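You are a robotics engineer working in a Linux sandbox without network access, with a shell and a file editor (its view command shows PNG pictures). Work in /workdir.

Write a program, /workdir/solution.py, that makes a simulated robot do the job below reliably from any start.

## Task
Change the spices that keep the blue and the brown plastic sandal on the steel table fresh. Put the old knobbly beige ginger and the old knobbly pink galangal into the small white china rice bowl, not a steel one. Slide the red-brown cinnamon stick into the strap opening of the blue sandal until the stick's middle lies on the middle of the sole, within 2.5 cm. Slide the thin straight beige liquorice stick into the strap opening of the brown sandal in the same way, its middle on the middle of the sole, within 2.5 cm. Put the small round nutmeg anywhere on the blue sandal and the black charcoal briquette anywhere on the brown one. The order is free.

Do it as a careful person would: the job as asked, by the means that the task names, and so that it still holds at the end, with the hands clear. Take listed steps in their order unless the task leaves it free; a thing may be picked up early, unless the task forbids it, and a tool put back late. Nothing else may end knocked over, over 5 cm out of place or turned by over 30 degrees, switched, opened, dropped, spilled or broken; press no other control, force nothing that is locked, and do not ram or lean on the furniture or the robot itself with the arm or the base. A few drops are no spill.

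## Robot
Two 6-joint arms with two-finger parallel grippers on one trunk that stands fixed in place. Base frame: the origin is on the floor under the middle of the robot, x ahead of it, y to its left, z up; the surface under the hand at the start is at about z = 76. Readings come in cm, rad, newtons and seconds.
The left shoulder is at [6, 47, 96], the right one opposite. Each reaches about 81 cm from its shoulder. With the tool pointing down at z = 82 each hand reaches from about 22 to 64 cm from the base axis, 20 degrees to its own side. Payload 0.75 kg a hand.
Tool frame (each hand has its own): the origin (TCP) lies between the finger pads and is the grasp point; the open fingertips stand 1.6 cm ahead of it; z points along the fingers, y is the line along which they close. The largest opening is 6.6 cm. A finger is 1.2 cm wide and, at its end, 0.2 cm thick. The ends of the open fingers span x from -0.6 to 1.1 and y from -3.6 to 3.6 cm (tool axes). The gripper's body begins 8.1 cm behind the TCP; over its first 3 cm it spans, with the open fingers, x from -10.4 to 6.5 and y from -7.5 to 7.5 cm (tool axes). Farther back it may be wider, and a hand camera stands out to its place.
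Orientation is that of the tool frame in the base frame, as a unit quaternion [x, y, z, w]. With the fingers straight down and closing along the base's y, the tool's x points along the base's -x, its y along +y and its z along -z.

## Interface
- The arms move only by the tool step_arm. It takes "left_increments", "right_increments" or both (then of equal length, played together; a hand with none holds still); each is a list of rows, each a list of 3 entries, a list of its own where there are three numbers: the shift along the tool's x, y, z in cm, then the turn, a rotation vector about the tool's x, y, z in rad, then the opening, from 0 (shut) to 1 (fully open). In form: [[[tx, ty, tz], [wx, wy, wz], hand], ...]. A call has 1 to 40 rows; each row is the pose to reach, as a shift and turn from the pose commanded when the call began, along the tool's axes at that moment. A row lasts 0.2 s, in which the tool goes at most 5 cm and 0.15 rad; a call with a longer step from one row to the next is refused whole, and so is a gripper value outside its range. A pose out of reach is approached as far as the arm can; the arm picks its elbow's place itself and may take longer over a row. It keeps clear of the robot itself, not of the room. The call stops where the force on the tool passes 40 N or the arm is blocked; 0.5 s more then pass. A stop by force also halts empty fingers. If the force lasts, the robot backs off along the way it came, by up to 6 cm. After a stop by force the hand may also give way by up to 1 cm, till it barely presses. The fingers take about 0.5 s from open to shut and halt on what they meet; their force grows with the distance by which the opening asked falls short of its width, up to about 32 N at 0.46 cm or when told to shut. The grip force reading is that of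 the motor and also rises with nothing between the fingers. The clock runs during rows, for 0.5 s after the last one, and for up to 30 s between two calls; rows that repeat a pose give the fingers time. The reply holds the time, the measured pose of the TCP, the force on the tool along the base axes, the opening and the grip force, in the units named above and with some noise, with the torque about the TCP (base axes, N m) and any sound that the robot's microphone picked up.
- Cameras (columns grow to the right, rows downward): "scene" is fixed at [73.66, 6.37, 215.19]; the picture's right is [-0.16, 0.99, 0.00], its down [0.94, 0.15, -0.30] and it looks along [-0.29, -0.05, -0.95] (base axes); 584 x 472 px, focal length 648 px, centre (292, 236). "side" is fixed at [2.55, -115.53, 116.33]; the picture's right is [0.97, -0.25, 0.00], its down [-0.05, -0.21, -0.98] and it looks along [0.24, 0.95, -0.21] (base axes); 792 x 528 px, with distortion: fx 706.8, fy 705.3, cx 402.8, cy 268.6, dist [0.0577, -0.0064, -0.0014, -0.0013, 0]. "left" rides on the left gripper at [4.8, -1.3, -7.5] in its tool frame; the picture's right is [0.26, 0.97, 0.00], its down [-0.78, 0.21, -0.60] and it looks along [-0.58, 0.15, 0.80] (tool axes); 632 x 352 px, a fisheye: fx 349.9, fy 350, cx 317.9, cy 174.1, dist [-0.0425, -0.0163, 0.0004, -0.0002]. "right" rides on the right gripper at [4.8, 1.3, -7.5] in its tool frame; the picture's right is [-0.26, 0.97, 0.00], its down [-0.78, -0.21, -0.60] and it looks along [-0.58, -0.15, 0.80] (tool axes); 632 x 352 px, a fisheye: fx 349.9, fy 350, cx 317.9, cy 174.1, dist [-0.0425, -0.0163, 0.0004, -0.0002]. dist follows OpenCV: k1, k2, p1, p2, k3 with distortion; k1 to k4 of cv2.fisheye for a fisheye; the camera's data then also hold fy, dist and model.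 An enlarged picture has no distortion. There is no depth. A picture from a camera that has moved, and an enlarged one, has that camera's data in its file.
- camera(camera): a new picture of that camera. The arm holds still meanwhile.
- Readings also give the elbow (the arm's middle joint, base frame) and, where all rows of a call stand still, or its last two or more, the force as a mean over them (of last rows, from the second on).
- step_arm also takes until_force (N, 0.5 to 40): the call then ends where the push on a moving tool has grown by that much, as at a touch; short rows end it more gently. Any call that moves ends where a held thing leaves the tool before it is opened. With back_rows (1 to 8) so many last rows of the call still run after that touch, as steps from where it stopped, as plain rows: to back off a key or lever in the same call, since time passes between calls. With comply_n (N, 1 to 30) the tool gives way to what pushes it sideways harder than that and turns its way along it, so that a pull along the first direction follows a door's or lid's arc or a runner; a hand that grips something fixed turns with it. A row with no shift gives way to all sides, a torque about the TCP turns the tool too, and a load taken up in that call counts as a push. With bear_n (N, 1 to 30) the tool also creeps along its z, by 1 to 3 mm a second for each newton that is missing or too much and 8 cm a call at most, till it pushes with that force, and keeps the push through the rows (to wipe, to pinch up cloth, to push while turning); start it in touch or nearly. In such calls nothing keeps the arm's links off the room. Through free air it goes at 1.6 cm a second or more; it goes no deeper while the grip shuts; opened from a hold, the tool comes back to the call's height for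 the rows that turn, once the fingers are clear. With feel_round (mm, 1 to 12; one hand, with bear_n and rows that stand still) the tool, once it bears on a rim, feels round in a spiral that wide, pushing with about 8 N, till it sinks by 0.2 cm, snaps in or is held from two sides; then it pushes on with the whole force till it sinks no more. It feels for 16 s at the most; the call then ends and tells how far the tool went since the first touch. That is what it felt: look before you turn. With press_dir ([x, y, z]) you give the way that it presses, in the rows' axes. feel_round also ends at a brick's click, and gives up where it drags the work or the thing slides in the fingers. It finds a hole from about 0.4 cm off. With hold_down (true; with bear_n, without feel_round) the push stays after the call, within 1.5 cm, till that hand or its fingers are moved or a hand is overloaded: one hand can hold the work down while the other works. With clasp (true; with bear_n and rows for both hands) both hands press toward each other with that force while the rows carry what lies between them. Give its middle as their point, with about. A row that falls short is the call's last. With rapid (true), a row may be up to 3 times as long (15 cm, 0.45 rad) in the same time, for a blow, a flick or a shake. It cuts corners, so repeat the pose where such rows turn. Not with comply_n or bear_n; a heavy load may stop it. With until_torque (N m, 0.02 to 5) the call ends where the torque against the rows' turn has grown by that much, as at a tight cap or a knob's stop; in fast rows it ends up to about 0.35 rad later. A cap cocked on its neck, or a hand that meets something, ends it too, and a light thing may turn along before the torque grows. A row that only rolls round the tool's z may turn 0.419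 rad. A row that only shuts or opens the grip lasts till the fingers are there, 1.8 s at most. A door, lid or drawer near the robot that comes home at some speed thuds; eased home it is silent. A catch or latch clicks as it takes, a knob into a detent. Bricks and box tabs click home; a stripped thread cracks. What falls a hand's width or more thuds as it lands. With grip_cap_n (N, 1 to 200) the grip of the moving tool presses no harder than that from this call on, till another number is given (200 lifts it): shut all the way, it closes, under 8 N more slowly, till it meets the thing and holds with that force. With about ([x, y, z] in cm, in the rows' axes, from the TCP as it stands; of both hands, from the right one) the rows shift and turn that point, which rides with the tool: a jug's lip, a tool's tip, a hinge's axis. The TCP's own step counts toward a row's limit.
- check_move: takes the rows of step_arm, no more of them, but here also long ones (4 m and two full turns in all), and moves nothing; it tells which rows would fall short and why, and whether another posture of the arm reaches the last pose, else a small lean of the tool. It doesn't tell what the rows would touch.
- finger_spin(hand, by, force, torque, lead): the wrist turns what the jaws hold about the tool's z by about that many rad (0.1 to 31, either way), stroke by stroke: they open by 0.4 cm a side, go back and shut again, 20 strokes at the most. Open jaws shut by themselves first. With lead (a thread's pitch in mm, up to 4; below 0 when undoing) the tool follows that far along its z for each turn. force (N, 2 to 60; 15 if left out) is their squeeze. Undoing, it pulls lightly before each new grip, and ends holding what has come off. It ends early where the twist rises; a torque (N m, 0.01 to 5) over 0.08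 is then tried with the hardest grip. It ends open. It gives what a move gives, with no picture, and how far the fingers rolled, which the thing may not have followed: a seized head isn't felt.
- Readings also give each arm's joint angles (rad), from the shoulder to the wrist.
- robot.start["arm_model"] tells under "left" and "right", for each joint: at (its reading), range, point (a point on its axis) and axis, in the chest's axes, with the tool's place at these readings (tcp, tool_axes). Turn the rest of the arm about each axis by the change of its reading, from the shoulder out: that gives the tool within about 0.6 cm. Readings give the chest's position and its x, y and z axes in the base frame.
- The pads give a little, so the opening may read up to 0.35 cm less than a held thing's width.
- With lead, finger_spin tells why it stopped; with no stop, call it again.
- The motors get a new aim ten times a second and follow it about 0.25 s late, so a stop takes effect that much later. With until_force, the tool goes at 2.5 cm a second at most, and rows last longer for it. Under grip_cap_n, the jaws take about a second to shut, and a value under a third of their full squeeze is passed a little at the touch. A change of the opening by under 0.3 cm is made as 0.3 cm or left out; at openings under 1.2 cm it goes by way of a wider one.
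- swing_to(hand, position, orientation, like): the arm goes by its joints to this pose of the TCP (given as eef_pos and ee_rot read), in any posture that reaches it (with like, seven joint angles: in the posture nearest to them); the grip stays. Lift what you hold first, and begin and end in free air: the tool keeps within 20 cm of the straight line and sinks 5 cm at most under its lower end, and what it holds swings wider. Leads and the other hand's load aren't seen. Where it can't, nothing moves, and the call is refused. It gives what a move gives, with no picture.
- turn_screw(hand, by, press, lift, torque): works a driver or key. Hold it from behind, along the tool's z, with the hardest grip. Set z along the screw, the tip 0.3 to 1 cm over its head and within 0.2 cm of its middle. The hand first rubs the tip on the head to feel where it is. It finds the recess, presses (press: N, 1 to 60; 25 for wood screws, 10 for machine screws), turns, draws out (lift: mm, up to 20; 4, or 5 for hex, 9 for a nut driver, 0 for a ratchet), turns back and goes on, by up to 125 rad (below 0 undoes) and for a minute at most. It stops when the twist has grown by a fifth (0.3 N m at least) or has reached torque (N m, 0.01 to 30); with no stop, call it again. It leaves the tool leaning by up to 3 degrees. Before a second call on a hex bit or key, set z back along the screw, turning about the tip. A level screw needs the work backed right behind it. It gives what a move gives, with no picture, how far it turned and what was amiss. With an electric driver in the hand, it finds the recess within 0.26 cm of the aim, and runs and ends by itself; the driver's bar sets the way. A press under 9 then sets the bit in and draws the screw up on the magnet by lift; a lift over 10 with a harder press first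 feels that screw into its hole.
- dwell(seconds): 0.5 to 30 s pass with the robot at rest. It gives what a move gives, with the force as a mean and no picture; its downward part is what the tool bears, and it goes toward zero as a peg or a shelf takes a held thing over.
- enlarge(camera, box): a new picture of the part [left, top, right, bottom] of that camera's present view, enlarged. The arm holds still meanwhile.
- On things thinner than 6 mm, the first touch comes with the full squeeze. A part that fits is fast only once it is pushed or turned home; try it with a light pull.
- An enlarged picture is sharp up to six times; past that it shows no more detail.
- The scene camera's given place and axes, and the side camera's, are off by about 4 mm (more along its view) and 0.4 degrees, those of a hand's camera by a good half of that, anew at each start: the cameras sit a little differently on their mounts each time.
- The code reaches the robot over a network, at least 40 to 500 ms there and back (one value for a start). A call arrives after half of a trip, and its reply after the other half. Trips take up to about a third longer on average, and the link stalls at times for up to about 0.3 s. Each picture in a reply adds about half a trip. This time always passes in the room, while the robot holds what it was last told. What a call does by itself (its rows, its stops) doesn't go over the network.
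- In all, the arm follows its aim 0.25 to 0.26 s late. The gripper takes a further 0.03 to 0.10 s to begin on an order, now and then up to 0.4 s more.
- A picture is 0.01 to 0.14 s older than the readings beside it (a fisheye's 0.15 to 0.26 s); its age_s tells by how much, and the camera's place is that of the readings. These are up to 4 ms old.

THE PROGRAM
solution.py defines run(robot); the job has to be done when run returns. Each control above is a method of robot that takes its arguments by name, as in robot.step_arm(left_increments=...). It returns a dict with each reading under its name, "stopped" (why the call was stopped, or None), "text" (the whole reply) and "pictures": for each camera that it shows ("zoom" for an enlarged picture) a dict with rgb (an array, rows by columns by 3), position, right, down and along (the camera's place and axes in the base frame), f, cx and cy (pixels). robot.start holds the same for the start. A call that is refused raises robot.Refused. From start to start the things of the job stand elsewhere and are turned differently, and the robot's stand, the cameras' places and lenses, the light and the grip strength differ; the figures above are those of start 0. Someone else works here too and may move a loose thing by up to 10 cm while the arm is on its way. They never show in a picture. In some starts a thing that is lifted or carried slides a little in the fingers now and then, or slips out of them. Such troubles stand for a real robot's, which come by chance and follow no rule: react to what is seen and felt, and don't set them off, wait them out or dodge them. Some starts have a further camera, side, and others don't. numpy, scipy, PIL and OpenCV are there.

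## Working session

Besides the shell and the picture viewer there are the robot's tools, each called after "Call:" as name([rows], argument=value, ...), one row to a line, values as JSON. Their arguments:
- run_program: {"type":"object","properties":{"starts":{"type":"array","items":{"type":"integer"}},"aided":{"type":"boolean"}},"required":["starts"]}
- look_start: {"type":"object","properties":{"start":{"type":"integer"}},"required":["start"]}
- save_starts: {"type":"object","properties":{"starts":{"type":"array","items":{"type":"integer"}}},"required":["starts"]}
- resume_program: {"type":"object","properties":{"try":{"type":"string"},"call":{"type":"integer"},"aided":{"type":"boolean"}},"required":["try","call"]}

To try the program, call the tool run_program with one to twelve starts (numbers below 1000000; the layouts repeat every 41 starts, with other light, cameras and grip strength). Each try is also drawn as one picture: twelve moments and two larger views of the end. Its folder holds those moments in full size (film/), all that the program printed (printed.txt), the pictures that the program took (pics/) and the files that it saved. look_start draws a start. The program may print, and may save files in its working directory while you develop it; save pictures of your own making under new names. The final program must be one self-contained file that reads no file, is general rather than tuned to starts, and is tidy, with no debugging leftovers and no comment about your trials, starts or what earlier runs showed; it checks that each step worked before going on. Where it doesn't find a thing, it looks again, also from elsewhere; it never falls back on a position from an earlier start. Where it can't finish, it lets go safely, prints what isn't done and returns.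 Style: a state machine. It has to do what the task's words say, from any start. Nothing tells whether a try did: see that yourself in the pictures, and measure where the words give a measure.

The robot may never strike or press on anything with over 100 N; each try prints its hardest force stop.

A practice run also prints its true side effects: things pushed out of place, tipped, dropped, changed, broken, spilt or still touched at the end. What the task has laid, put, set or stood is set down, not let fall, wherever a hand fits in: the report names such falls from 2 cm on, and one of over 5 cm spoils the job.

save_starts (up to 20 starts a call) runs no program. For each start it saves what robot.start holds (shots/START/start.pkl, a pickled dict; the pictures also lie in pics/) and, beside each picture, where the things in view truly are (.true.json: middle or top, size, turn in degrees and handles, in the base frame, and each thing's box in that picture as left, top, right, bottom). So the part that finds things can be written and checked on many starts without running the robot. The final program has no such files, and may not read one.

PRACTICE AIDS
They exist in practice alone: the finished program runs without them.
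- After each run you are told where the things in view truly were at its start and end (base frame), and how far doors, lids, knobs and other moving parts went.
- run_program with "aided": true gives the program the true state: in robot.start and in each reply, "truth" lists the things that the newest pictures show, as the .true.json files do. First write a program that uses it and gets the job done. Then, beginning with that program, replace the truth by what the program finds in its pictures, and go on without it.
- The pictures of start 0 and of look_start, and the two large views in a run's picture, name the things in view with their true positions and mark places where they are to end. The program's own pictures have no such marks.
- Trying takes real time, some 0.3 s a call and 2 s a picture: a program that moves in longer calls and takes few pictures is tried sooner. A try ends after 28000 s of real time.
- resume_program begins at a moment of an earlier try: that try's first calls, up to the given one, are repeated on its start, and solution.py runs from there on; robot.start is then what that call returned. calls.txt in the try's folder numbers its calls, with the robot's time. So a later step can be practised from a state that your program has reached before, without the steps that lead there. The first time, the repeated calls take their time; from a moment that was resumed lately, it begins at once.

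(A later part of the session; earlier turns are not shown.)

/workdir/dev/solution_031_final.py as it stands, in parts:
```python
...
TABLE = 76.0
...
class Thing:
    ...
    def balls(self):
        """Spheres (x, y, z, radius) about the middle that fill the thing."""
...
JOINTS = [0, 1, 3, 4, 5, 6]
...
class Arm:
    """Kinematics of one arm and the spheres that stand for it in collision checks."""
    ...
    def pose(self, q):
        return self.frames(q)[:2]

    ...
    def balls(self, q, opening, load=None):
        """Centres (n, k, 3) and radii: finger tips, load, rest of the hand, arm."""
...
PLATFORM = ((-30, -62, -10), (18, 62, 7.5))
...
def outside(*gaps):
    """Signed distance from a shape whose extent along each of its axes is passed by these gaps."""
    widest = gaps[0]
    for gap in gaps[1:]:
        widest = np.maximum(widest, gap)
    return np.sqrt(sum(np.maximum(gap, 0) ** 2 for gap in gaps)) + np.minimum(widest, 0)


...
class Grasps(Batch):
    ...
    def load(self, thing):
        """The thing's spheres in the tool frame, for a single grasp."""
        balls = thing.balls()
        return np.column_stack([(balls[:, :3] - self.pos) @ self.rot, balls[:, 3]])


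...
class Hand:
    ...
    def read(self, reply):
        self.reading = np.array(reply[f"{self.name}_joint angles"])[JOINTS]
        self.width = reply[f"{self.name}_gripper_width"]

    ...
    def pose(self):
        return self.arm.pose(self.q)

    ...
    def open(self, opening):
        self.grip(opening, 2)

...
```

```bash
cd /workdir; cat src/p5*.py
```

```text
# ------------------------------------------------------------------------------------------------
# Matching outlines to pictures
# ------------------------------------------------------------------------------------------------

def ramp(values, zero, one):
    return np.clip((values - zero) / (one - zero), 0, 1)


def tints(rgb):
    """How red, how yellow and how vivid colours are, on a logarithmic scale."""
    red, green, blue = np.moveaxis(rgb + 0.02, -1, 0)
    return np.log(np.stack([red / green, green / blue, np.maximum(red - blue, 0) + 0.04], -1))


def whitened(picture):
    """A picture's colours from 0 to 1; where part of it is burnt out, that part is made pure white."""
    rgb = np.asarray(picture["rgb"], np.float32) / 255
    bright, brightest = np.percentile(cv2.blur(rgb, (5, 5))[::3, ::3], (98.5, 99.8), (0, 1)).astype(np.float32)
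    return np.minimum(rgb / bright, 1) if bright.min() > 0.8 and np.all(brightest - bright < 0.015) else rgb


def circle(count):
    angles = np.arange(count) * 2 * np.pi / count
    return np.column_stack([np.cos(angles), np.sin(angles), 0 * angles])


GLOBE = np.vstack([circle(12) * np.cos(a) + UP * np.sin(a) for a in (-1.1, -0.55, 0, 0.55, 1.1)] + [UP, -UP])


def globes(centres, radii):
    """Points on some spheres."""
    return (np.reshape(centres, (-1, 1, 3)) + np.reshape(radii, (-1, 1, 1)) * GLOBE).reshape(-1, 3)


def machine_hulls(parts, xy, margin=0.4):
    """The parts of a machine as sets of points, each to be taken as convex."""
    hulls = [combinations(*zip(np.subtract(low, margin), np.add(high, margin))).T for low, high in parts["boxes"]]
    hulls += [globes([a, b], radius + margin) for a, b, radius in parts["rods"]]
    hulls += [centre + np.roll(np.vstack([circle(16) * radius + end * half * UP for end in (1, -1)]), axis + 1, 1)
              for centre, axis, radius, half in parts["discs"]]
    return [hull + (*xy, TABLE) for hull in hulls]


STRAP = np.array([(along, side * across, SOLE + height * scale)
                  for along, scale in ((STRAP_FROM, 1.0), (STRAP_TO, 0.8)) for side in (-1, 1)
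                  for across, height in ((4.7, 0), (4.5, 2.0), (3.3, 3.4), (1.3, STRAP_HEIGHT))])


def hull_of(thing):
    """Points of a thing that span its outline from any side; of the bowl, its rim."""
    if thing.name in SANDALS:
        points = np.vstack([[(along, side * across, z) for along, across in HALF_SOLE for side in (-1, 1)
                             for z in (TABLE, SOLE)]])
    elif thing.name == "bowl":
        points = circle(48) * 5.25 + BOWL_RIM * UP
    else:
        s = thing.shape
        if thing.name == "charcoal":
            points = np.vstack([circle(12) * 1.85 + z * UP for z in (-4.5, 4.5)])
            points = points[:, ::-1] if thing.fallen else points
        elif thing.name == "nutmeg":
            points = GLOBE * (s.width + 0.3, s.width + 0.3, s.height) / 2
        else:
            rings = ((1, 1),) if thing.name in STICKS else ((0.5, 1), (1, 0.5))
            points = np.vstack([(circle(12)[:, ::-1] * girth + (end * along, 0, 0)) * (s.length, s.width, s.height) / 2
                                for along, girth in rings for end in (-1, 1)])
        points = points + thing.centre[2] * UP
    return points @ turn(2, thing.yaw).T + (thing.x, thing.y, 0)


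class View:
    """A picture, freed of distortion, with its camera's pose and the convex things that block its sight.

    The green wheel is a blocker of its own kind: one can see between its spokes."""

    def __init__(self, picture, blockers=(), wheel=()):
        self.position = np.array(picture["position"], float)
        self.axes = np.column_stack([picture["right"], picture["down"], picture["along"]])
        self.f, self.middle = picture["f"], np.array([picture["cx"], picture["cy"]]) - 0.5
        rgb = whitened(picture)
        self.valid, self.is_fixed = np.ones(rgb.shape[:2], np.float32), picture.get("model") != "fisheye"
        if not self.is_fixed:
            lens = np.array([[self.f, 0, self.middle[0]], [0, picture["fy"], self.middle[1]], [0, 0, 1]])
            size = (int(1.4 * rgb.shape[1]), int(1.4 * rgb.shape[0]))
            self.f, self.middle = 0.9 * self.f, np.array(size) / 2
            flat = np.array([[self.f, 0, self.middle[0]], [0, self.f, self.middle[1]], [0, 0, 1]])
            maps = cv2.fisheye.initUndistortRectifyMap(lens, np.array(picture["dist"], float), np.eye(3), flat, size,
                                                       cv2.CV_32FC1)
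            rgb = cv2.GaussianBlur(rgb, (0, 0), 0.8)
            rgb = cv2.remap(rgb, *maps, cv2.INTER_LINEAR, borderMode=cv2.BORDER_REPLICATE)
            self.valid = cv2.remap(self.valid, *maps, cv2.INTER_NEAREST)
        self.rgb, self.blockers, self.wheel = cv2.GaussianBlur(rgb, (0, 0), 0.5), list(blockers), list(wheel)
        self.hue, self.saturation, self.value = cv2.split(cv2.cvtColor(self.rgb, cv2.COLOR_RGB2HSV))

    def local(self, points):
        return (points - self.position) @ self.axes

    def pixels(self, local):
        return self.middle + self.f * local[..., :2] / np.maximum(local[..., 2:], 0.3)

    def sample(self, image, points, shifts):
        """The image's values (shifts, points, channels) where these points show after each shift."""
        x, y, z = map(np.add.outer, np.float32(shifts @ self.axes[:2]).T, np.float32(self.local(points)).T)
        scale = np.float32(self.f) / np.maximum(z, 0.3)
        x, y = x * scale + np.float32(self.middle[0]), y * scale + np.float32(self.middle[1])
        return np.concatenate([cv2.remap(image, x[i:i + 30000], y[i:i + 30000], cv2.INTER_LINEAR)
                               for i in range(0, len(x), 30000)]).reshape(*x.shape, -1)

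    def cover(self, hulls):
        """The pixels that these convex things fill."""
        mask = np.zeros(self.valid.shape, np.uint8)
        for hull in hulls:
            local = self.local(hull)
            front, back = local[local[:, 2] > 0.5], local[local[:, 2] <= 0.5][:, None]
            if len(front):
                cut = front + (back - front) * ((front[:, 2] - 0.5) / (front[:, 2] - back[..., 2]))[..., None]
                corners = self.pixels(np.vstack([front, cut.reshape(-1, 3)]))
                cv2.fillConvexPoly(mask, cv2.convexHull(np.round(corners).astype(np.int32)), 1)
        return mask

    def shows(self, points):
        """Whether some of these points fall within the picture."""
        local = self.local(points)
        return np.any((local[:, 2] > 1) & np.all(np.abs(self.pixels(local) - self.middle) < self.middle, 1))

    def burnt_out(self, points):
        """For each point, whether the picture is burnt out there."""
        return self.sample(self.rgb, points, np.zeros((1, 2)))[0].min(1) > 0.94

    def is_behind(self, hull, points):
        """Whether a convex thing lies wholly beyond these points."""
        ray = points.mean(0) - self.position
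        ways = GLOBE[GLOBE @ ray > 0.3 * norm(ray)].T
        return np.any((hull @ ways).min(0) > (points @ ways).max(0))

    def colour(self, hue, saturation, value=(-1, 0, 1, 2)):
        """How well each pixel keeps within soft bounds, each given as (0, 1, 1, 0) corners."""
        like = 1.0
        for channel, (a, b, c, d) in zip((self.hue, self.saturation, self.value), (hue, saturation, value)):
            like = like * ramp(channel, a, b) * ramp(channel, d, c)
        return like

    def outline(self, hull, count):
        """Evenly spaced points on the outline of a convex thing, and their outward directions."""
        ray = hull.mean(0) - self.position
        ray /= norm(ray)
        depth = np.maximum((hull - self.position) @ ray, 0.3)
        flat = (hull - self.position) / depth[:, None]
        across = np.cross(ray, self.axes[:, 0])
        across /= norm(across)
        plane = np.column_stack([np.cross(across, ray), across])
        order = cv2.convexHull(np.float32(flat @ plane), returnPoints=False)[:, 0]
        order = np.append(order, order[0])
        way = np.append(0, np.cumsum(norm(np.diff(flat[order], axis=0))))
        marks = (np.arange(count) + 0.5) * way[-1] / count
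        points = np.column_stack([np.interp(marks, way, column) for column in hull[order].T])
        normals = np.cross(np.roll(points, -1, 0) - np.roll(points, 1, 0), points - self.position)
        normals *= np.sign(((points - hull.mean(0)) * normals).sum()) / norm(normals)[:, None]
        return points, normals


ANY = (-1, 0, 360, 361)
GREEN = ((75, 90, 160, 175), (0.2, 0.32, 1, 2))
BLUE = ((185, 195, 228, 240), (0.15, 0.3, 1, 2))
COOL = ((65, 75, 260, 270), (0.1, 0.2, 1, 2))
PALE = (ANY, (-1, 0, 0.36, 0.5), (0.2, 0.35, 1, 2))
GLARING = ((25, 32, 58, 64), (0.05, 0.12, 1, 2), (0.9, 0.96, 1, 2))
CHINA = (ANY, (-1, 0, 0.45, 0.6), (0.12, 0.25, 1, 2))
COLOURS = {"blue sandal": BLUE,
           "brown sandal": ((4, 11, 31, 36), (0.12, 0.24, 1, 2), (0.03, 0.08, 0.8, 0.92)),
           "ginger": ((23, 29, 47, 55), (0.15, 0.3, 1, 2), (0.1, 0.2, 1, 2)),
           "liquorice": ((26, 31, 52, 62), (0.1, 0.22, 1, 2), (0.1, 0.2, 1, 2)),
           "galangal": ((6, 13, 29, 35), (0.15, 0.3, 1, 2), (0.15, 0.3, 1, 2)),
           "cinnamon": ((2, 9, 26, 32), (0.1, 0.25, 1, 2), (0.03, 0.08, 0.85, 1.0)),
           "nutmeg": ((14, 20, 35, 41), (0.08, 0.2, 1, 2), (0.05, 0.12, 1, 2)),
           "charcoal": (ANY, (-1, 0, 1, 2), (-1, 0, 0.6, 0.78))}


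class Evidence:
    """What one view says for and against poses of one thing."""

    def __init__(self, view, thing, others, nearby=True):
        self.view, others = view, {other.name: other for other in others if other.name != thing.name}
        level = SOLE - 1 if thing.name in SANDALS else BOWL_RIM - 1 if thing.name == "bowl" else thing.centre[2]
        ray = view.local(np.array([thing.x, thing.y, level]))
        depth = max(ray[2], 0.5 * norm(ray)) ** 1.5 / norm(ray) ** 0.5 if nearby else view.position[2] - level
        self.scale = view.f / max(depth, 8)  # pixels a cm

        def in_front(hulls):
            return [np.maximum(hull, (-np.inf, -np.inf, level)) for hull in hulls if hull[:, 2].max() > level
                    and not (nearby and thing.upright and view.is_behind(hull, hull_of(thing)))]

        sandals, bowl = [other for other in others.values() if other.name in SANDALS], others.get("bowl")
        hulls = in_front(view.blockers + [STRAP @ turn(2, s.yaw).T + (s.x, s.y, 0) for s in sandals])
        hulls += [self.halo(other) for other in others.values() if other.name in GOAL and not in_bowl(other, bowl)]
        if bowl and thing.name in GOAL and thing.name not in ROOTS:
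            hulls += in_front([np.vstack([hull_of(bowl), (bowl.x, bowl.y, TABLE)])])
        spokes = cv2.dilate(np.uint8(view.colour(*GREEN) > 0.5), np.ones((3, 3))) & view.cover(in_front(view.wheel))
        visible = view.valid * (1 - (view.cover(hulls) | spokes))
        self.soles = view.cover([hull_of(s) for s in sandals])
        self.brown_sole, self.brown = self.sole(others.get("brown sandal"))
        if thing.name == "bowl":
            channels = [*self.edges(), np.maximum(self.soles, 1 - view.colour(*CHINA))]
            visible = cv2.erode(visible, np.ones((5, 5)))
        elif thing.name in SANDALS:
            contrast = self.redder() if thing.name == "brown sandal" else 1
            channels = [self.spread(view.colour(*COLOURS[thing.name]) * contrast, 12.0, 1.5)]
        elif thing.name == "charcoal":
            channels = [self.spread(view.colour(*COLOURS[thing.name]) * self.darker(), 7.0, 1.0)]
        else:
            channels = [self.spread(self.warm(thing.name, nearby), 4.5, 0.7)]
        self.image = cv2.merge([np.float32(visible * c) for c in [1] + channels])

    @staticmethod
    def halo(thing):
        """A thing with a margin, so that nothing of it is taken for another one."""
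        spokes = hull_of(thing) - thing.centre
        return thing.centre + spokes * (1 + (0.5 if thing.name in ROOTS else 0.3) / norm(spokes))[:, None] \
            + 0.25 * np.sign(spokes @ np.cross(UP, thing.axis))[:, None] * np.cross(UP, thing.axis)

    def ground(self, image, width, operation=cv2.MORPH_OPEN):
        """The image without its peaks (or, closed, its dips) that are narrower than so many cm."""
        shrink = min(3.0 / self.scale, 1.0)
        small = cv2.blur(cv2.resize(image, None, fx=shrink, fy=shrink, interpolation=cv2.INTER_AREA), (2, 2))
        size = int(width * self.scale * shrink) | 1
        small = cv2.morphologyEx(small, operation, cv2.getStructuringElement(cv2.MORPH_ELLIPSE, (size, size)))
        return cv2.resize(small, image.shape[::-1])

    def spread(self, like, width, reach):
        """Adds to the pixels of a thing's colour those beside them that are as dark, if their ground is burnt out.

        Glare pales a thing there, most of all at its edges.  It is at most `width` cm wide."""
        def mean(values, weights):
            size = (int(2 * reach * self.scale) | 1,) * 2
            total, weight = (cv2.blur(cv2.blur(np.float32(a), size), size) for a in (values * weights, weights))
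            return total / (weight + 0.001)

        dark = 1 - self.view.rgb.min(2)
        ground = self.ground(dark, width)
        solid = ramp((dark - ground) / (np.abs(mean(dark - ground, like)) + 0.03), 0.4, 0.7)
        return np.maximum(like, ramp(ground, 0.25, 0.15) * solid * ramp(mean(like, solid), 0.1, 0.35))

    def sole(self, sandal):
        """The pixels that the brown sandal fills, and its tints, or None where too little of it shows."""
        sole = self.view.cover([hull_of(sandal)] if sandal else []) > 0
        brown = self.view.rgb[sole & (self.view.colour(*COLOURS["brown sandal"]) > 0.5)]
        return sole, tints(np.median(brown, 0)) if len(brown) >= 50 else None

    def redder(self):
        """How clearly each pixel is redder than the table a sandal's width away."""
        red = tints(self.view.rgb)[..., 0]
        return ramp(red - self.ground(red, 14.0), 0.02, 0.07)

    def darker(self):
        """How clearly each pixel is dull, and darker than the table round it or greyer than the brown sandal."""
        view = self.view
        red, light = tints(view.rgb)[..., 0], np.log(view.value + 0.02)
        darker = ramp(self.ground(light, 7.0, cv2.MORPH_CLOSE) - light, 0.15, 0.5)
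        dull = ramp(view.saturation * view.value, 0.2, 0.14) * ramp(red, -0.2, -0.1)
        grey = ramp(red, 0.3, 0.2) if self.brown is None else ramp(self.brown[0] - red, 0.05, 0.12)
        return dull * np.where(self.brown_sole, grey, darker * np.maximum(grey, ramp(view.value, 0.28, 0.2)))

    def warm(self, name, nearby):
        """How well each pixel has a spice's colour and is warmer than its ground, or brighter than a sole.

        What covers or shades the brown sole is painted over, so that no strip of that sole passes for a spice.
        In glare the red is cut off, and any light spice shows merely yellow: it is taken for the likeliest one."""
        view = self.view
        cool = cv2.dilate(np.uint8(view.colour(*COOL) > 0.5), np.ones((5, 5))) > 0
        steel = view.rgb[(view.colour(*PALE) > 0.9) & (view.value < 0.9) & (view.hue < 90)]
        steel = np.median(steel, 0) if len(steel) else np.full(3, 0.5, np.float32)
        here, around = tints(view.rgb), tints(np.where(cool[..., None], steel, view.rgb))
        least = np.full(here.shape, -np.inf, np.float32)
        if self.brown is not None:
            around[self.brown_sole & (around[..., 0] < self.brown[0] - 0.08)] = self.brown
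            around[self.brown_sole, 2] = self.ground(around[..., 2], 1.5, cv2.MORPH_CLOSE)[self.brown_sole]
            least[self.brown_sole] = self.brown + (0.05, 0.05, -0.3)
        width = 2.4 if name in STICKS else 4.5
        redder, yellower, vivid = (here[..., k] - np.maximum(self.ground(around[..., k], width), least[..., k])
                                   for k in range(3))
        on_brown = ramp(self.ground(around[..., 0], width, cv2.MORPH_CLOSE), 0.16, 0.22)
        yellow, light = ramp(yellower, 0.08, 0.2), np.log(view.rgb[..., 1] + 0.02)
        lighter = self.soles * ramp(light - self.ground(light, width), 0.12, 0.28) * ramp(view.value, 0.7, 0.85)
        contrast = np.max([ramp(redder, 0.03, 0.09), on_brown * ramp(vivid, 0.12, 0.3), lighter,
                           yellow * (name in ("liquorice", "ginger"))], 0)
        likely = name in LIGHT if nearby else np.select([self.brown_sole, self.soles > 0],
                                                        [name == "galangal", name == "ginger"], name == "liquorice")
        glaring = likely * view.colour(*GLARING) * np.maximum(yellow, lighter)
        like = np.maximum(view.colour(*COLOURS[name]) * contrast, glaring)
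        enclosed = self.ground(np.float32(like), 2.0, cv2.MORPH_CLOSE) * (nearby and name in ROOTS)
        return np.maximum(like, ramp(view.rgb[..., 1], 0.85, 0.92) * ramp(enclosed, 0.4, 0.7))

    def edges(self):
        """The edges' direction as cosine and sine of twice their angle, weaker where faint or off their crest."""
        blur = max(0.1 * self.scale, 0.5)
        light = np.log(self.view.rgb + 0.05)
        smooth = cv2.GaussianBlur(light, (0, 0), blur) - cv2.GaussianBlur(light, (0, 0), 6 * blur)
        dx, dy = (cv2.Sobel(smooth, cv2.CV_32F, *order, scale=self.scale / 8) for order in ((1, 0), (0, 1)))
        xx, yy, xy = (cv2.GaussianBlur((a * b).mean(2), (0, 0), blur) for a, b in ((dx, dx), (dy, dy), (dx, dy)))
        size = int(1.5 * self.scale) | 1
        crest = cv2.dilate(xx + yy, cv2.getStructuringElement(cv2.MORPH_ELLIPSE, (size, size)))
        weight = 1 / ((crest + 0.001) ** 0.4 * (xx + yy + 0.001) ** 0.6)
        return (xx - yy) * weight, 2 * xy * weight

    def along_edge(self, points, normals, shifts):
        """How well edges run along an outline, and the share of it that is in sight."""
        view = self.view
        out = view.pixels(view.local(points + 0.1 * normals)) - view.pixels(view.local(points))
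        angle = 2 * np.arctan2(out[:, 1], out[:, 0])
        seen, cosine, sine, _ = np.moveaxis(view.sample(self.image, points, shifts), -1, 0)
        return (cosine * np.cos(angle) + sine * np.sin(angle)).mean(1), seen.mean(1)

    def crispness(self, thing):
        """How sharply the colour changes across most of an outline; the brown sole's own edge does not count."""
        points, normals = self.view.outline(hull_of(thing), 48)
        sole = cv2.erode(np.uint8(self.brown_sole), np.ones((int(1.2 * self.scale) | 1,) * 2))
        inner, outer, (seen, on_sole) = (
            self.view.sample(image, points + reach * normals, np.zeros((1, 2)))[0].T for image, reach in
            ((self.view.rgb, -0.4), (self.view.rgb, 0.6), (cv2.merge([self.image[..., 0], np.float32(sole)]), 0.6)))
        middle = self.view.sample(np.float32(self.brown_sole), thing.centre[None], np.zeros((1, 2))).item()
        steps = np.abs(np.log((inner + 0.02) / (outer + 0.02))).max(0)[(seen > 0.9) & (on_sole >= middle)]
        return np.median(steps) if len(steps) > 4 else 0.0

    def scores(self, thing, shifts, count, slack):
        """For each shift of the thing: the share of its outline that the view bears out, and the share in sight.

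        The outline is tested at `count` points and may be off by `slack` cm."""
        view = self.view
        points, normals = view.outline(hull_of(thing), count)
        if thing.name == "bowl":
            rim, seen = self.along_edge(points, normals, shifts)
            foot = circle(24) * BOWL_WALL[1, 0] + (thing.x, thing.y, TABLE + BOWL_WALL[1, 1])
            bottom, _ = self.along_edge(*view.outline(foot, count // 2), shifts)
            coloured = view.sample(self.image, points - normals, shifts)[..., 3].mean(1)
            return (rim + 0.2 * bottom - coloured - 0.1 * seen) / 0.85, seen
        low = points[:, 2] < points[:, 2].max() - 0.1
        if thing.upright and not view.is_fixed and low.mean() > 0.3:  # the briquette's top can be as light as the steel
            points, normals = points[low], normals[low]
        band = max(0.9 if thing.name in SANDALS else 0.6, 1.8 * slack)
        depth = band if thing.name in SANDALS else min(band, 0.4 * thing.shape.width)
        inner, outer = (sum(k / 6 * view.sample(self.image, points + k / 3 * reach * normals, shifts)
                            for k in (1, 2, 3)) for reach in (-depth, band))
        seen, like = np.moveaxis(inner * (0.3 + 0.7 * outer[..., :1]), -1, 0)  # an edge needs both its sides
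        return (1.5 * like - 0.5 * seen - outer[..., 1]).mean(1), seen.mean(1)


@dataclass
class Match:
    """A pose found for a thing, the share of its outline that is borne out and the share that is in sight."""
    thing: Thing
    score: float
    seen: float

    @property
    def quality(self):
        return self.score / max(self.seen, 0.2)

    @property
    def found(self):
        return self.quality > 0.5 and self.score > 0.22

    @property
    def is_clear(self):
        return self.quality > 0.62 and self.score > 0.35

    @property
    def refutes(self):
        """Whether enough of the spot is in sight to say that the thing is not there."""
        return self.seen > 0.35 and self.quality < 0.25


def grid(low, high, step):
    x, y = np.meshgrid(*[(a + b) / 2 + step * np.arange(-int((b - a) / 2 / step), int((b - a) / 2 / step) + 1)
                         for a, b in zip(low, high)])
    return np.column_stack([x.ravel(), y.ravel()])


def fit(evidence, thing, low, high, swing, peaks=1, pull=0.0):
    """The best poses of a thing within a box on the table and within `swing` of its heading.

    Each square cm away from where the thing is thought to be costs `pull`."""
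    is_sandal = thing.name in SANDALS
    is_round = thing.name in ("bowl", "nutmeg") or thing.upright
    step = 1.2 if is_sandal else 0.4 if thing.name in STICKS + ("bowl",) else 0.6
    yaw_step = np.radians(12 if thing.name in ROOTS else 8)
    swing = 0 if is_round else min(swing, np.pi if is_sandal else np.pi / 2)

    def best(start, shifts, yaws, count, slack, keep=1):
        parts = np.array([evidence.scores(replace(start, yaw=yaw), shifts, count, slack) for yaw in yaws])
        merit = parts[:, 0] - pull * norm(start.xy + shifts - thing.xy) ** 2
        merit -= 0.02 * (wrap(yaws - thing.yaw)[:, None] / max(swing, 0.1)) ** 2
        found = []
        for _ in range(keep):
            k, i = np.unravel_index(np.argmax(merit), merit.shape)
            x, y = start.xy + shifts[i]
            found.append(Match(replace(start, x=x, y=y, yaw=wrap(yaws[k]), sure=True), *parts[k, :, i]))
            merit[np.ix_(np.abs(wrap(yaws - yaws[k])) < 2, norm(shifts - shifts[i]) < 3)] = -np.inf
        return found

    turns = np.arange(-int(swing / yaw_step), int(swing / yaw_step) + 1)
    matches = best(thing, grid(low, high, step) - thing.xy, thing.yaw + yaw_step * turns, 16, 0.7 * step, peaks)
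    for index in range(peaks):
        for share in (0.5, 0.25, 0.1):
            start = matches[index].thing
            turns = np.arange(-2, 3) * (swing > 0) * share * yaw_step
            matches[index], = best(start, grid((-3, -3), (3, 3), 1) * share * step, start.yaw + np.unique(turns), 64,
                                   (0.15 + 0.5 * share) * step)
    return sorted(matches, key=lambda m: -m.score)
```

```bash
cd /workdir; python3 - <<'E'
import pickle,numpy as np
np.set_printoptions(precision=2,suppress=True,linewidth=200)
L=pickle.load(open('/workdir/runs/032_start1235/log.pkl','rb'))
for i in (56,57,58,59,60):
    r=L[i]['args']['left_increments']; print(i,len(r),np.array(r[0][0]),np.array(r[0][1]),np.array(r[len(r)//2][0]),np.array(r[len(r)//2][1]),np.array(r[-1][0]),np.array(r[-1][1]),L[i]['before']['left'][0],np.array(L[i]['left_joint angles']))
print(L[61]['before']['left'][0])
E
python3 - <<'E'
import cv2,numpy as np
d='/workdir/runs/031_start1235/pics/'
ims=[]
for n in ('048_left','049_scene','052_scene','095_scene','113_left','119_left','128_left','132_scene','136_left','147_left','156_left','160_scene'):
    im=cv2.imread(d+n+'.png')
    if 'scene' in n: im=cv2.resize(im[60:290,60:470],(632,352))
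    cv2.putText(im,n,(5,25),0,.8,(0,0,255),2); ims.append(cv2.resize(im,None,fx=.7,fy=.7,interpolation=cv2.INTER_AREA))
cv2.imwrite('/workdir/view/a.png',np.vstack([np.hstack(ims[i:i+3]) for i in range(0,12,3)]))
E
```

```text
56 31 [0.07 0.37 0.51] [0.01 0.   0.1 ] [-0.57  4.41  6.94] [0.04 0.06 1.55] [-5.25 -0.54 18.91] [0.09 0.07 2.37] [ 0.2  -0.59  2.2   0.05  1.54  1.21] [-0.07 -0.69  0.    2.62  0.11  1.3  -1.46]
57 21 [ 0.01 -0.3  -0.53] [-0. -0. -0.] [ 0.32 -3.93 -5.23] [-0.02 -0.01 -0.  ] [ 0.77 -7.35 -7.97] [-0.03 -0.02 -0.01] [-0.03 -0.12  2.54  0.14  0.81 -1.5 ] [-0.22 -1.07  0.    2.48  0.12  1.81 -1.55]
58 20 [-0.07  0.5   0.29] [ 0. -0.  0.] [-0.66  5.1   4.03] [0. 0. 0.] [-0.87  8.1   8.  ] [0.01 0.01 0.01] [-0.07 -0.64  2.59  0.12  1.25 -1.47] [-0.08 -0.67  0.    2.61  0.12  1.27 -1.49]
59 40 [ 0.02 -0.29 -0.55] [-0. -0. -0.] [ 0.78 -6.99 -8.01] [-0.03 -0.02  0.  ] [0. 0. 0.] [0. 0. 0.] [-0.03 -0.11  2.52  0.14  0.79 -1.5 ] [-0.08 -0.67  0.    2.61  0.12  1.26 -1.48]
60 40 [ 0.01 -0.29 -0.55] [-0. -0. -0.] [ 0.74 -6.92 -8.  ] [-0.04 -0.02 -0.  ] [0. 0. 0.] [0. 0. 0.] [-0.03 -0.11  2.52  0.14  0.79 -1.5 ] [-0.07 -0.67  0.    2.61  0.12  1.26 -1.47]
[-0.03 -0.11  2.52  0.14  0.79 -1.5 ]
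```

View /workdir/view/a.png

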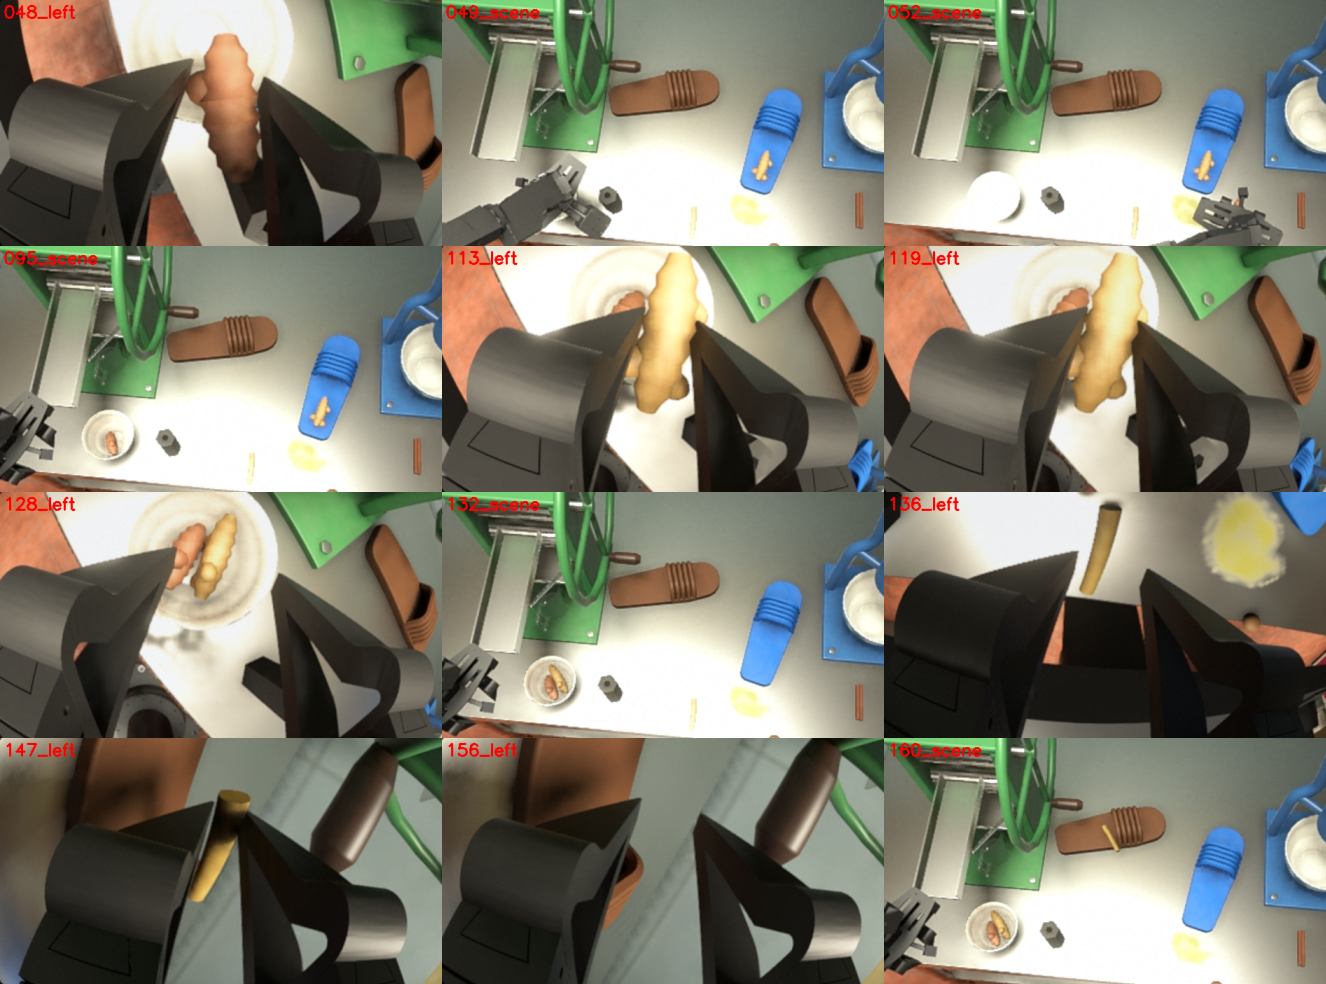

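```bash
cd /workdir; cat > dev/sc.py <<'E'
"""Calls that fell short of the commanded joints, against the hand's distance from the robot's own body."""
exec(open('/workdir/dev/vt.py').read())
rows=[]
for f in sorted(glob.glob('/workdir/runs/*/log.pkl')):
    if int(f.split('/')[-2][:3])<12: continue
    L=pickle.load(open(f,'rb')); arms={h:Arm(h,L[0]) for h in('left','right')}
    for d,nx in zip(L,L[1:]):
        if d['call']!='step_arm' or d['stopped'] or 'before' not in nx: continue
        h=[k for k in d['args'] if k.endswith('increments')][0].split('_')[0]; a=arms[h]
        cmd=nx['before'][h][0]; q=np.array(d[h+'_joint angles'])[JOINTS]
        c,r=a.balls(cmd[None],d[h+'_gripper_width']); c=c[0,:-2]; r=r[:-2]
        dist=(np.hypot(*(c[:,:2]-a.shoulder[:2]).T)-r)[c[:,2]<106]
        lo,hi=np.array(PLATFORM)+(0,0,TABLE); pl=(outside(*np.maximum(lo-c,c-hi).T)-r).min()
        rows.append((np.abs(cmd-q).max(),dist.min() if len(dist) else 99,pl,f.split('/')[-2],d['index'],d['state'],h,cmd,a.pose(cmd)[0]))
print(len(rows))
for r in rows:
    if r[0]>0.13: print('%.2f base %.1f plat %.1f'%r[:3],*r[3:])
print('closest fine ones')
for k in (1,2):
  for r in sorted([r for r in rows if r[0]<0.13],key=lambda r:r[k])[:8]: print('%.2f base %.1f plat %.1f'%r[:3],*r[3:])
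E
python3 dev/sc.py
```

```text
6190
0.13 base 26.3 plat 15.6 012_start12 25 GRASP left [ 0.63  1.29  0.34 -0.54  1.13  0.81] [66.61 14.37 81.21]
0.57 base 13.0 plat 4.8 032_start1235 56 APPROACH left [-0.03 -0.12  2.54  0.14  0.81 -1.5 ] [26.45 45.54 84.12]
0.56 base 6.0 plat 7.7 032_start1235 57 APPROACH left [-0.07 -0.64  2.59  0.12  1.25 -1.47] [19.78 45.7  92.7 ]
0.56 base 13.8 plat 5.8 032_start1235 58 APPROACH left [-0.03 -0.11  2.52  0.14  0.79 -1.5 ] [27.51 45.6  84.3 ]
0.56 base 13.8 plat 5.8 032_start1235 59 APPROACH left [-0.03 -0.11  2.52  0.14  0.79 -1.5 ] [27.51 45.6  84.3 ]
0.56 base 13.8 plat 5.8 032_start1235 60 APPROACH left [-0.03 -0.11  2.52  0.14  0.79 -1.5 ] [27.51 45.6  84.3 ]
0.56 base 13.8 plat 5.8 032_start1235 61 LET_GO left [-0.03 -0.11  2.52  0.14  0.79 -1.5 ] [27.51 45.6  84.3 ]
0.38 base 14.6 plat 18.8 032_start1235 62 WITHDRAW left [ 0.21 -0.57  2.17  0.04  1.53  1.21] [ 24.54  42.23 103.59]
0.58 base 18.0 plat 5.9 032_start1235 111 APPROACH left [-0.47  0.32  2.29  0.47  1.07 -2.54] [28.76 49.46 80.5 ]
0.69 base 9.6 plat 6.3 032_start1235 112 APPROACH left [-0.2  -0.21  2.46  0.3   1.49 -2.07] [18.97 43.72 91.83]
0.59 base 18.6 plat 6.2 032_start1235 113 APPROACH left [-0.48  0.34  2.28  0.49  1.06 -2.54] [29.62 50.11 80.24]
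0.70 base 10.0 plat 6.5 032_start1235 114 APPROACH left [-0.23 -0.2   2.46  0.29  1.47 -2.08] [19.53 44.26 91.58]
0.59 base 18.6 plat 6.2 032_start1235 115 APPROACH left [-0.48  0.34  2.28  0.49  1.06 -2.56] [29.62 50.11 80.24]
0.70 base 9.9 plat 6.5 032_start1235 116 APPROACH left [-0.23 -0.21  2.46  0.3   1.47 -2.1 ] [19.52 44.23 91.65]
0.59 base 18.6 plat 6.2 032_start1235 117 APPROACH left [-0.48  0.34  2.28  0.49  1.06 -2.56] [29.62 50.11 80.24]
0.59 base 18.6 plat 6.2 032_start1235 118 LET_GO left [-0.48  0.34  2.28  0.49  1.06 -2.56] [29.62 50.11 80.24]
1.99 base 14.5 plat 18.8 032_start1235 119 WITHDRAW left [ 0.19 -0.57  2.17  0.06  1.52  1.19] [ 24.71  42.07 103.61]
1.00 base 13.4 plat 18.3 032_start1235 164 WITHDRAW left [ 0.21 -0.57  2.19  0.05  1.54  1.2 ] [ 23.82  42.29 103.21]
closest fine ones
0.01 base 7.6 plat 5.7 032_start1235 178 APPROACH left [ 0.1  -0.56  2.62  0.05  1.16 -0.41] [19.82 44.8  90.6 ]
0.02 base 9.9 plat 8.9 013_start19 37 WITHDRAW left [ 0.56 -0.4   2.44 -0.08  1.48 -0.36] [18.07 41.26 93.93]
0.01 base 9.9 plat 11.5 032_start1235 110 APPROACH left [ 0.08 -0.5   2.39  0.26  1.54 -1.21] [19.26 40.86 97.14]
0.02 base 10.1 plat 12.3 013_start7 37 WITHDRAW left [ 0.59 -0.54  2.42 -0.39  1.39 -0.59] [23.73 44.24 97.37]
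0.01 base 11.2 plat 3.2 032_start1235 67 APPROACH left [ 0.04 -0.17  2.64  0.05  0.7   1.6 ] [25.02 45.65 83.23]
0.00 base 11.2 plat 3.5 032_start1235 179 APPROACH left [ 0.04 -0.19  2.63  0.04  0.72 -1.99] [25.17 45.75 83.73]
0.00 base 11.4 plat 3.7 032_start1235 213 APPROACH left [ 0.07 -0.19  2.62  0.05  0.73 -1.96] [25.28 45.04 83.86]
0.01 base 11.5 plat 3.6 032_start1235 199 APPROACH left [ 0.05 -0.18  2.61  0.05  0.73  1.16] [25.46 45.25 83.85]
0.00 base 11.8 plat 1.6 032_start1235 184 GRASP left [ 0.08  0.08  2.66  0.05  0.44 -1.71] [25.48 44.95 77.89]
0.01 base 11.8 plat 1.6 032_start1235 185 GRASP left [ 0.08  0.08  2.66  0.05  0.44 -1.71] [25.48 44.95 77.89]
0.01 base 11.8 plat 1.6 032_start1235 186 GRASP left [ 0.08  0.08  2.66  0.05  0.44 -1.71] [25.48 44.95 77.89]
0.01 base 25.8 plat 1.7 017_start25 93 PLACE left [ 1.04  0.34  2.14 -0.98  0.71 -1.05] [34.4  20.28 82.11]
0.01 base 25.8 plat 1.7 017_start25 94 PLACE left [ 1.04  0.34  2.14 -0.98  0.71 -1.05] [34.4  20.28 82.11]
0.01 base 11.8 plat 1.7 032_start1235 218 GRASP left [ 0.09  0.08  2.66  0.05  0.44 -1.67] [25.4  44.92 77.95]
0.00 base 11.8 plat 1.7 032_start1235 219 GRASP left [ 0.09  0.08  2.66  0.05  0.44 -1.67] [25.4  44.92 77.95]
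0.01 base 11.8 plat 1.7 032_start1235 220 GRASP left [ 0.09  0.08  2.66  0.05  0.44 -1.67] [25.4  44.92 77.95]
```

```bash
cd /workdir; ls; wc -l src/*.py solution.py; diff solution.py dev/solution_031_final.py && echo same; cat dev/build.sh
```

```text
dev
pics
runs
shots
solution.py
src
start0
view
   250 src/p1_core.py
   278 src/p2_space.py
   407 src/p3_plan.py
   197 src/p4_hand.py
   410 src/p5_sight.py
   312 src/p6_eyes.py
   450 src/p7_job.py
  2304 solution.py
  4608 total
same
#!/bin/bash
# build.sh truth|dev|final
cd /workdir
case $1 in
 truth) cat src/p[1-4]*.py dev/truth_eyes.py src/p7*.py dev/shim.py > solution.py;;
 dev) cat src/p[1-7]*.py dev/shim.py > solution.py;;
 final) cat src/p[1-7]*.py > solution.py;;
esac
python3 -c "import ast;ast.parse(open('solution.py').read())" && wc -l solution.py
```

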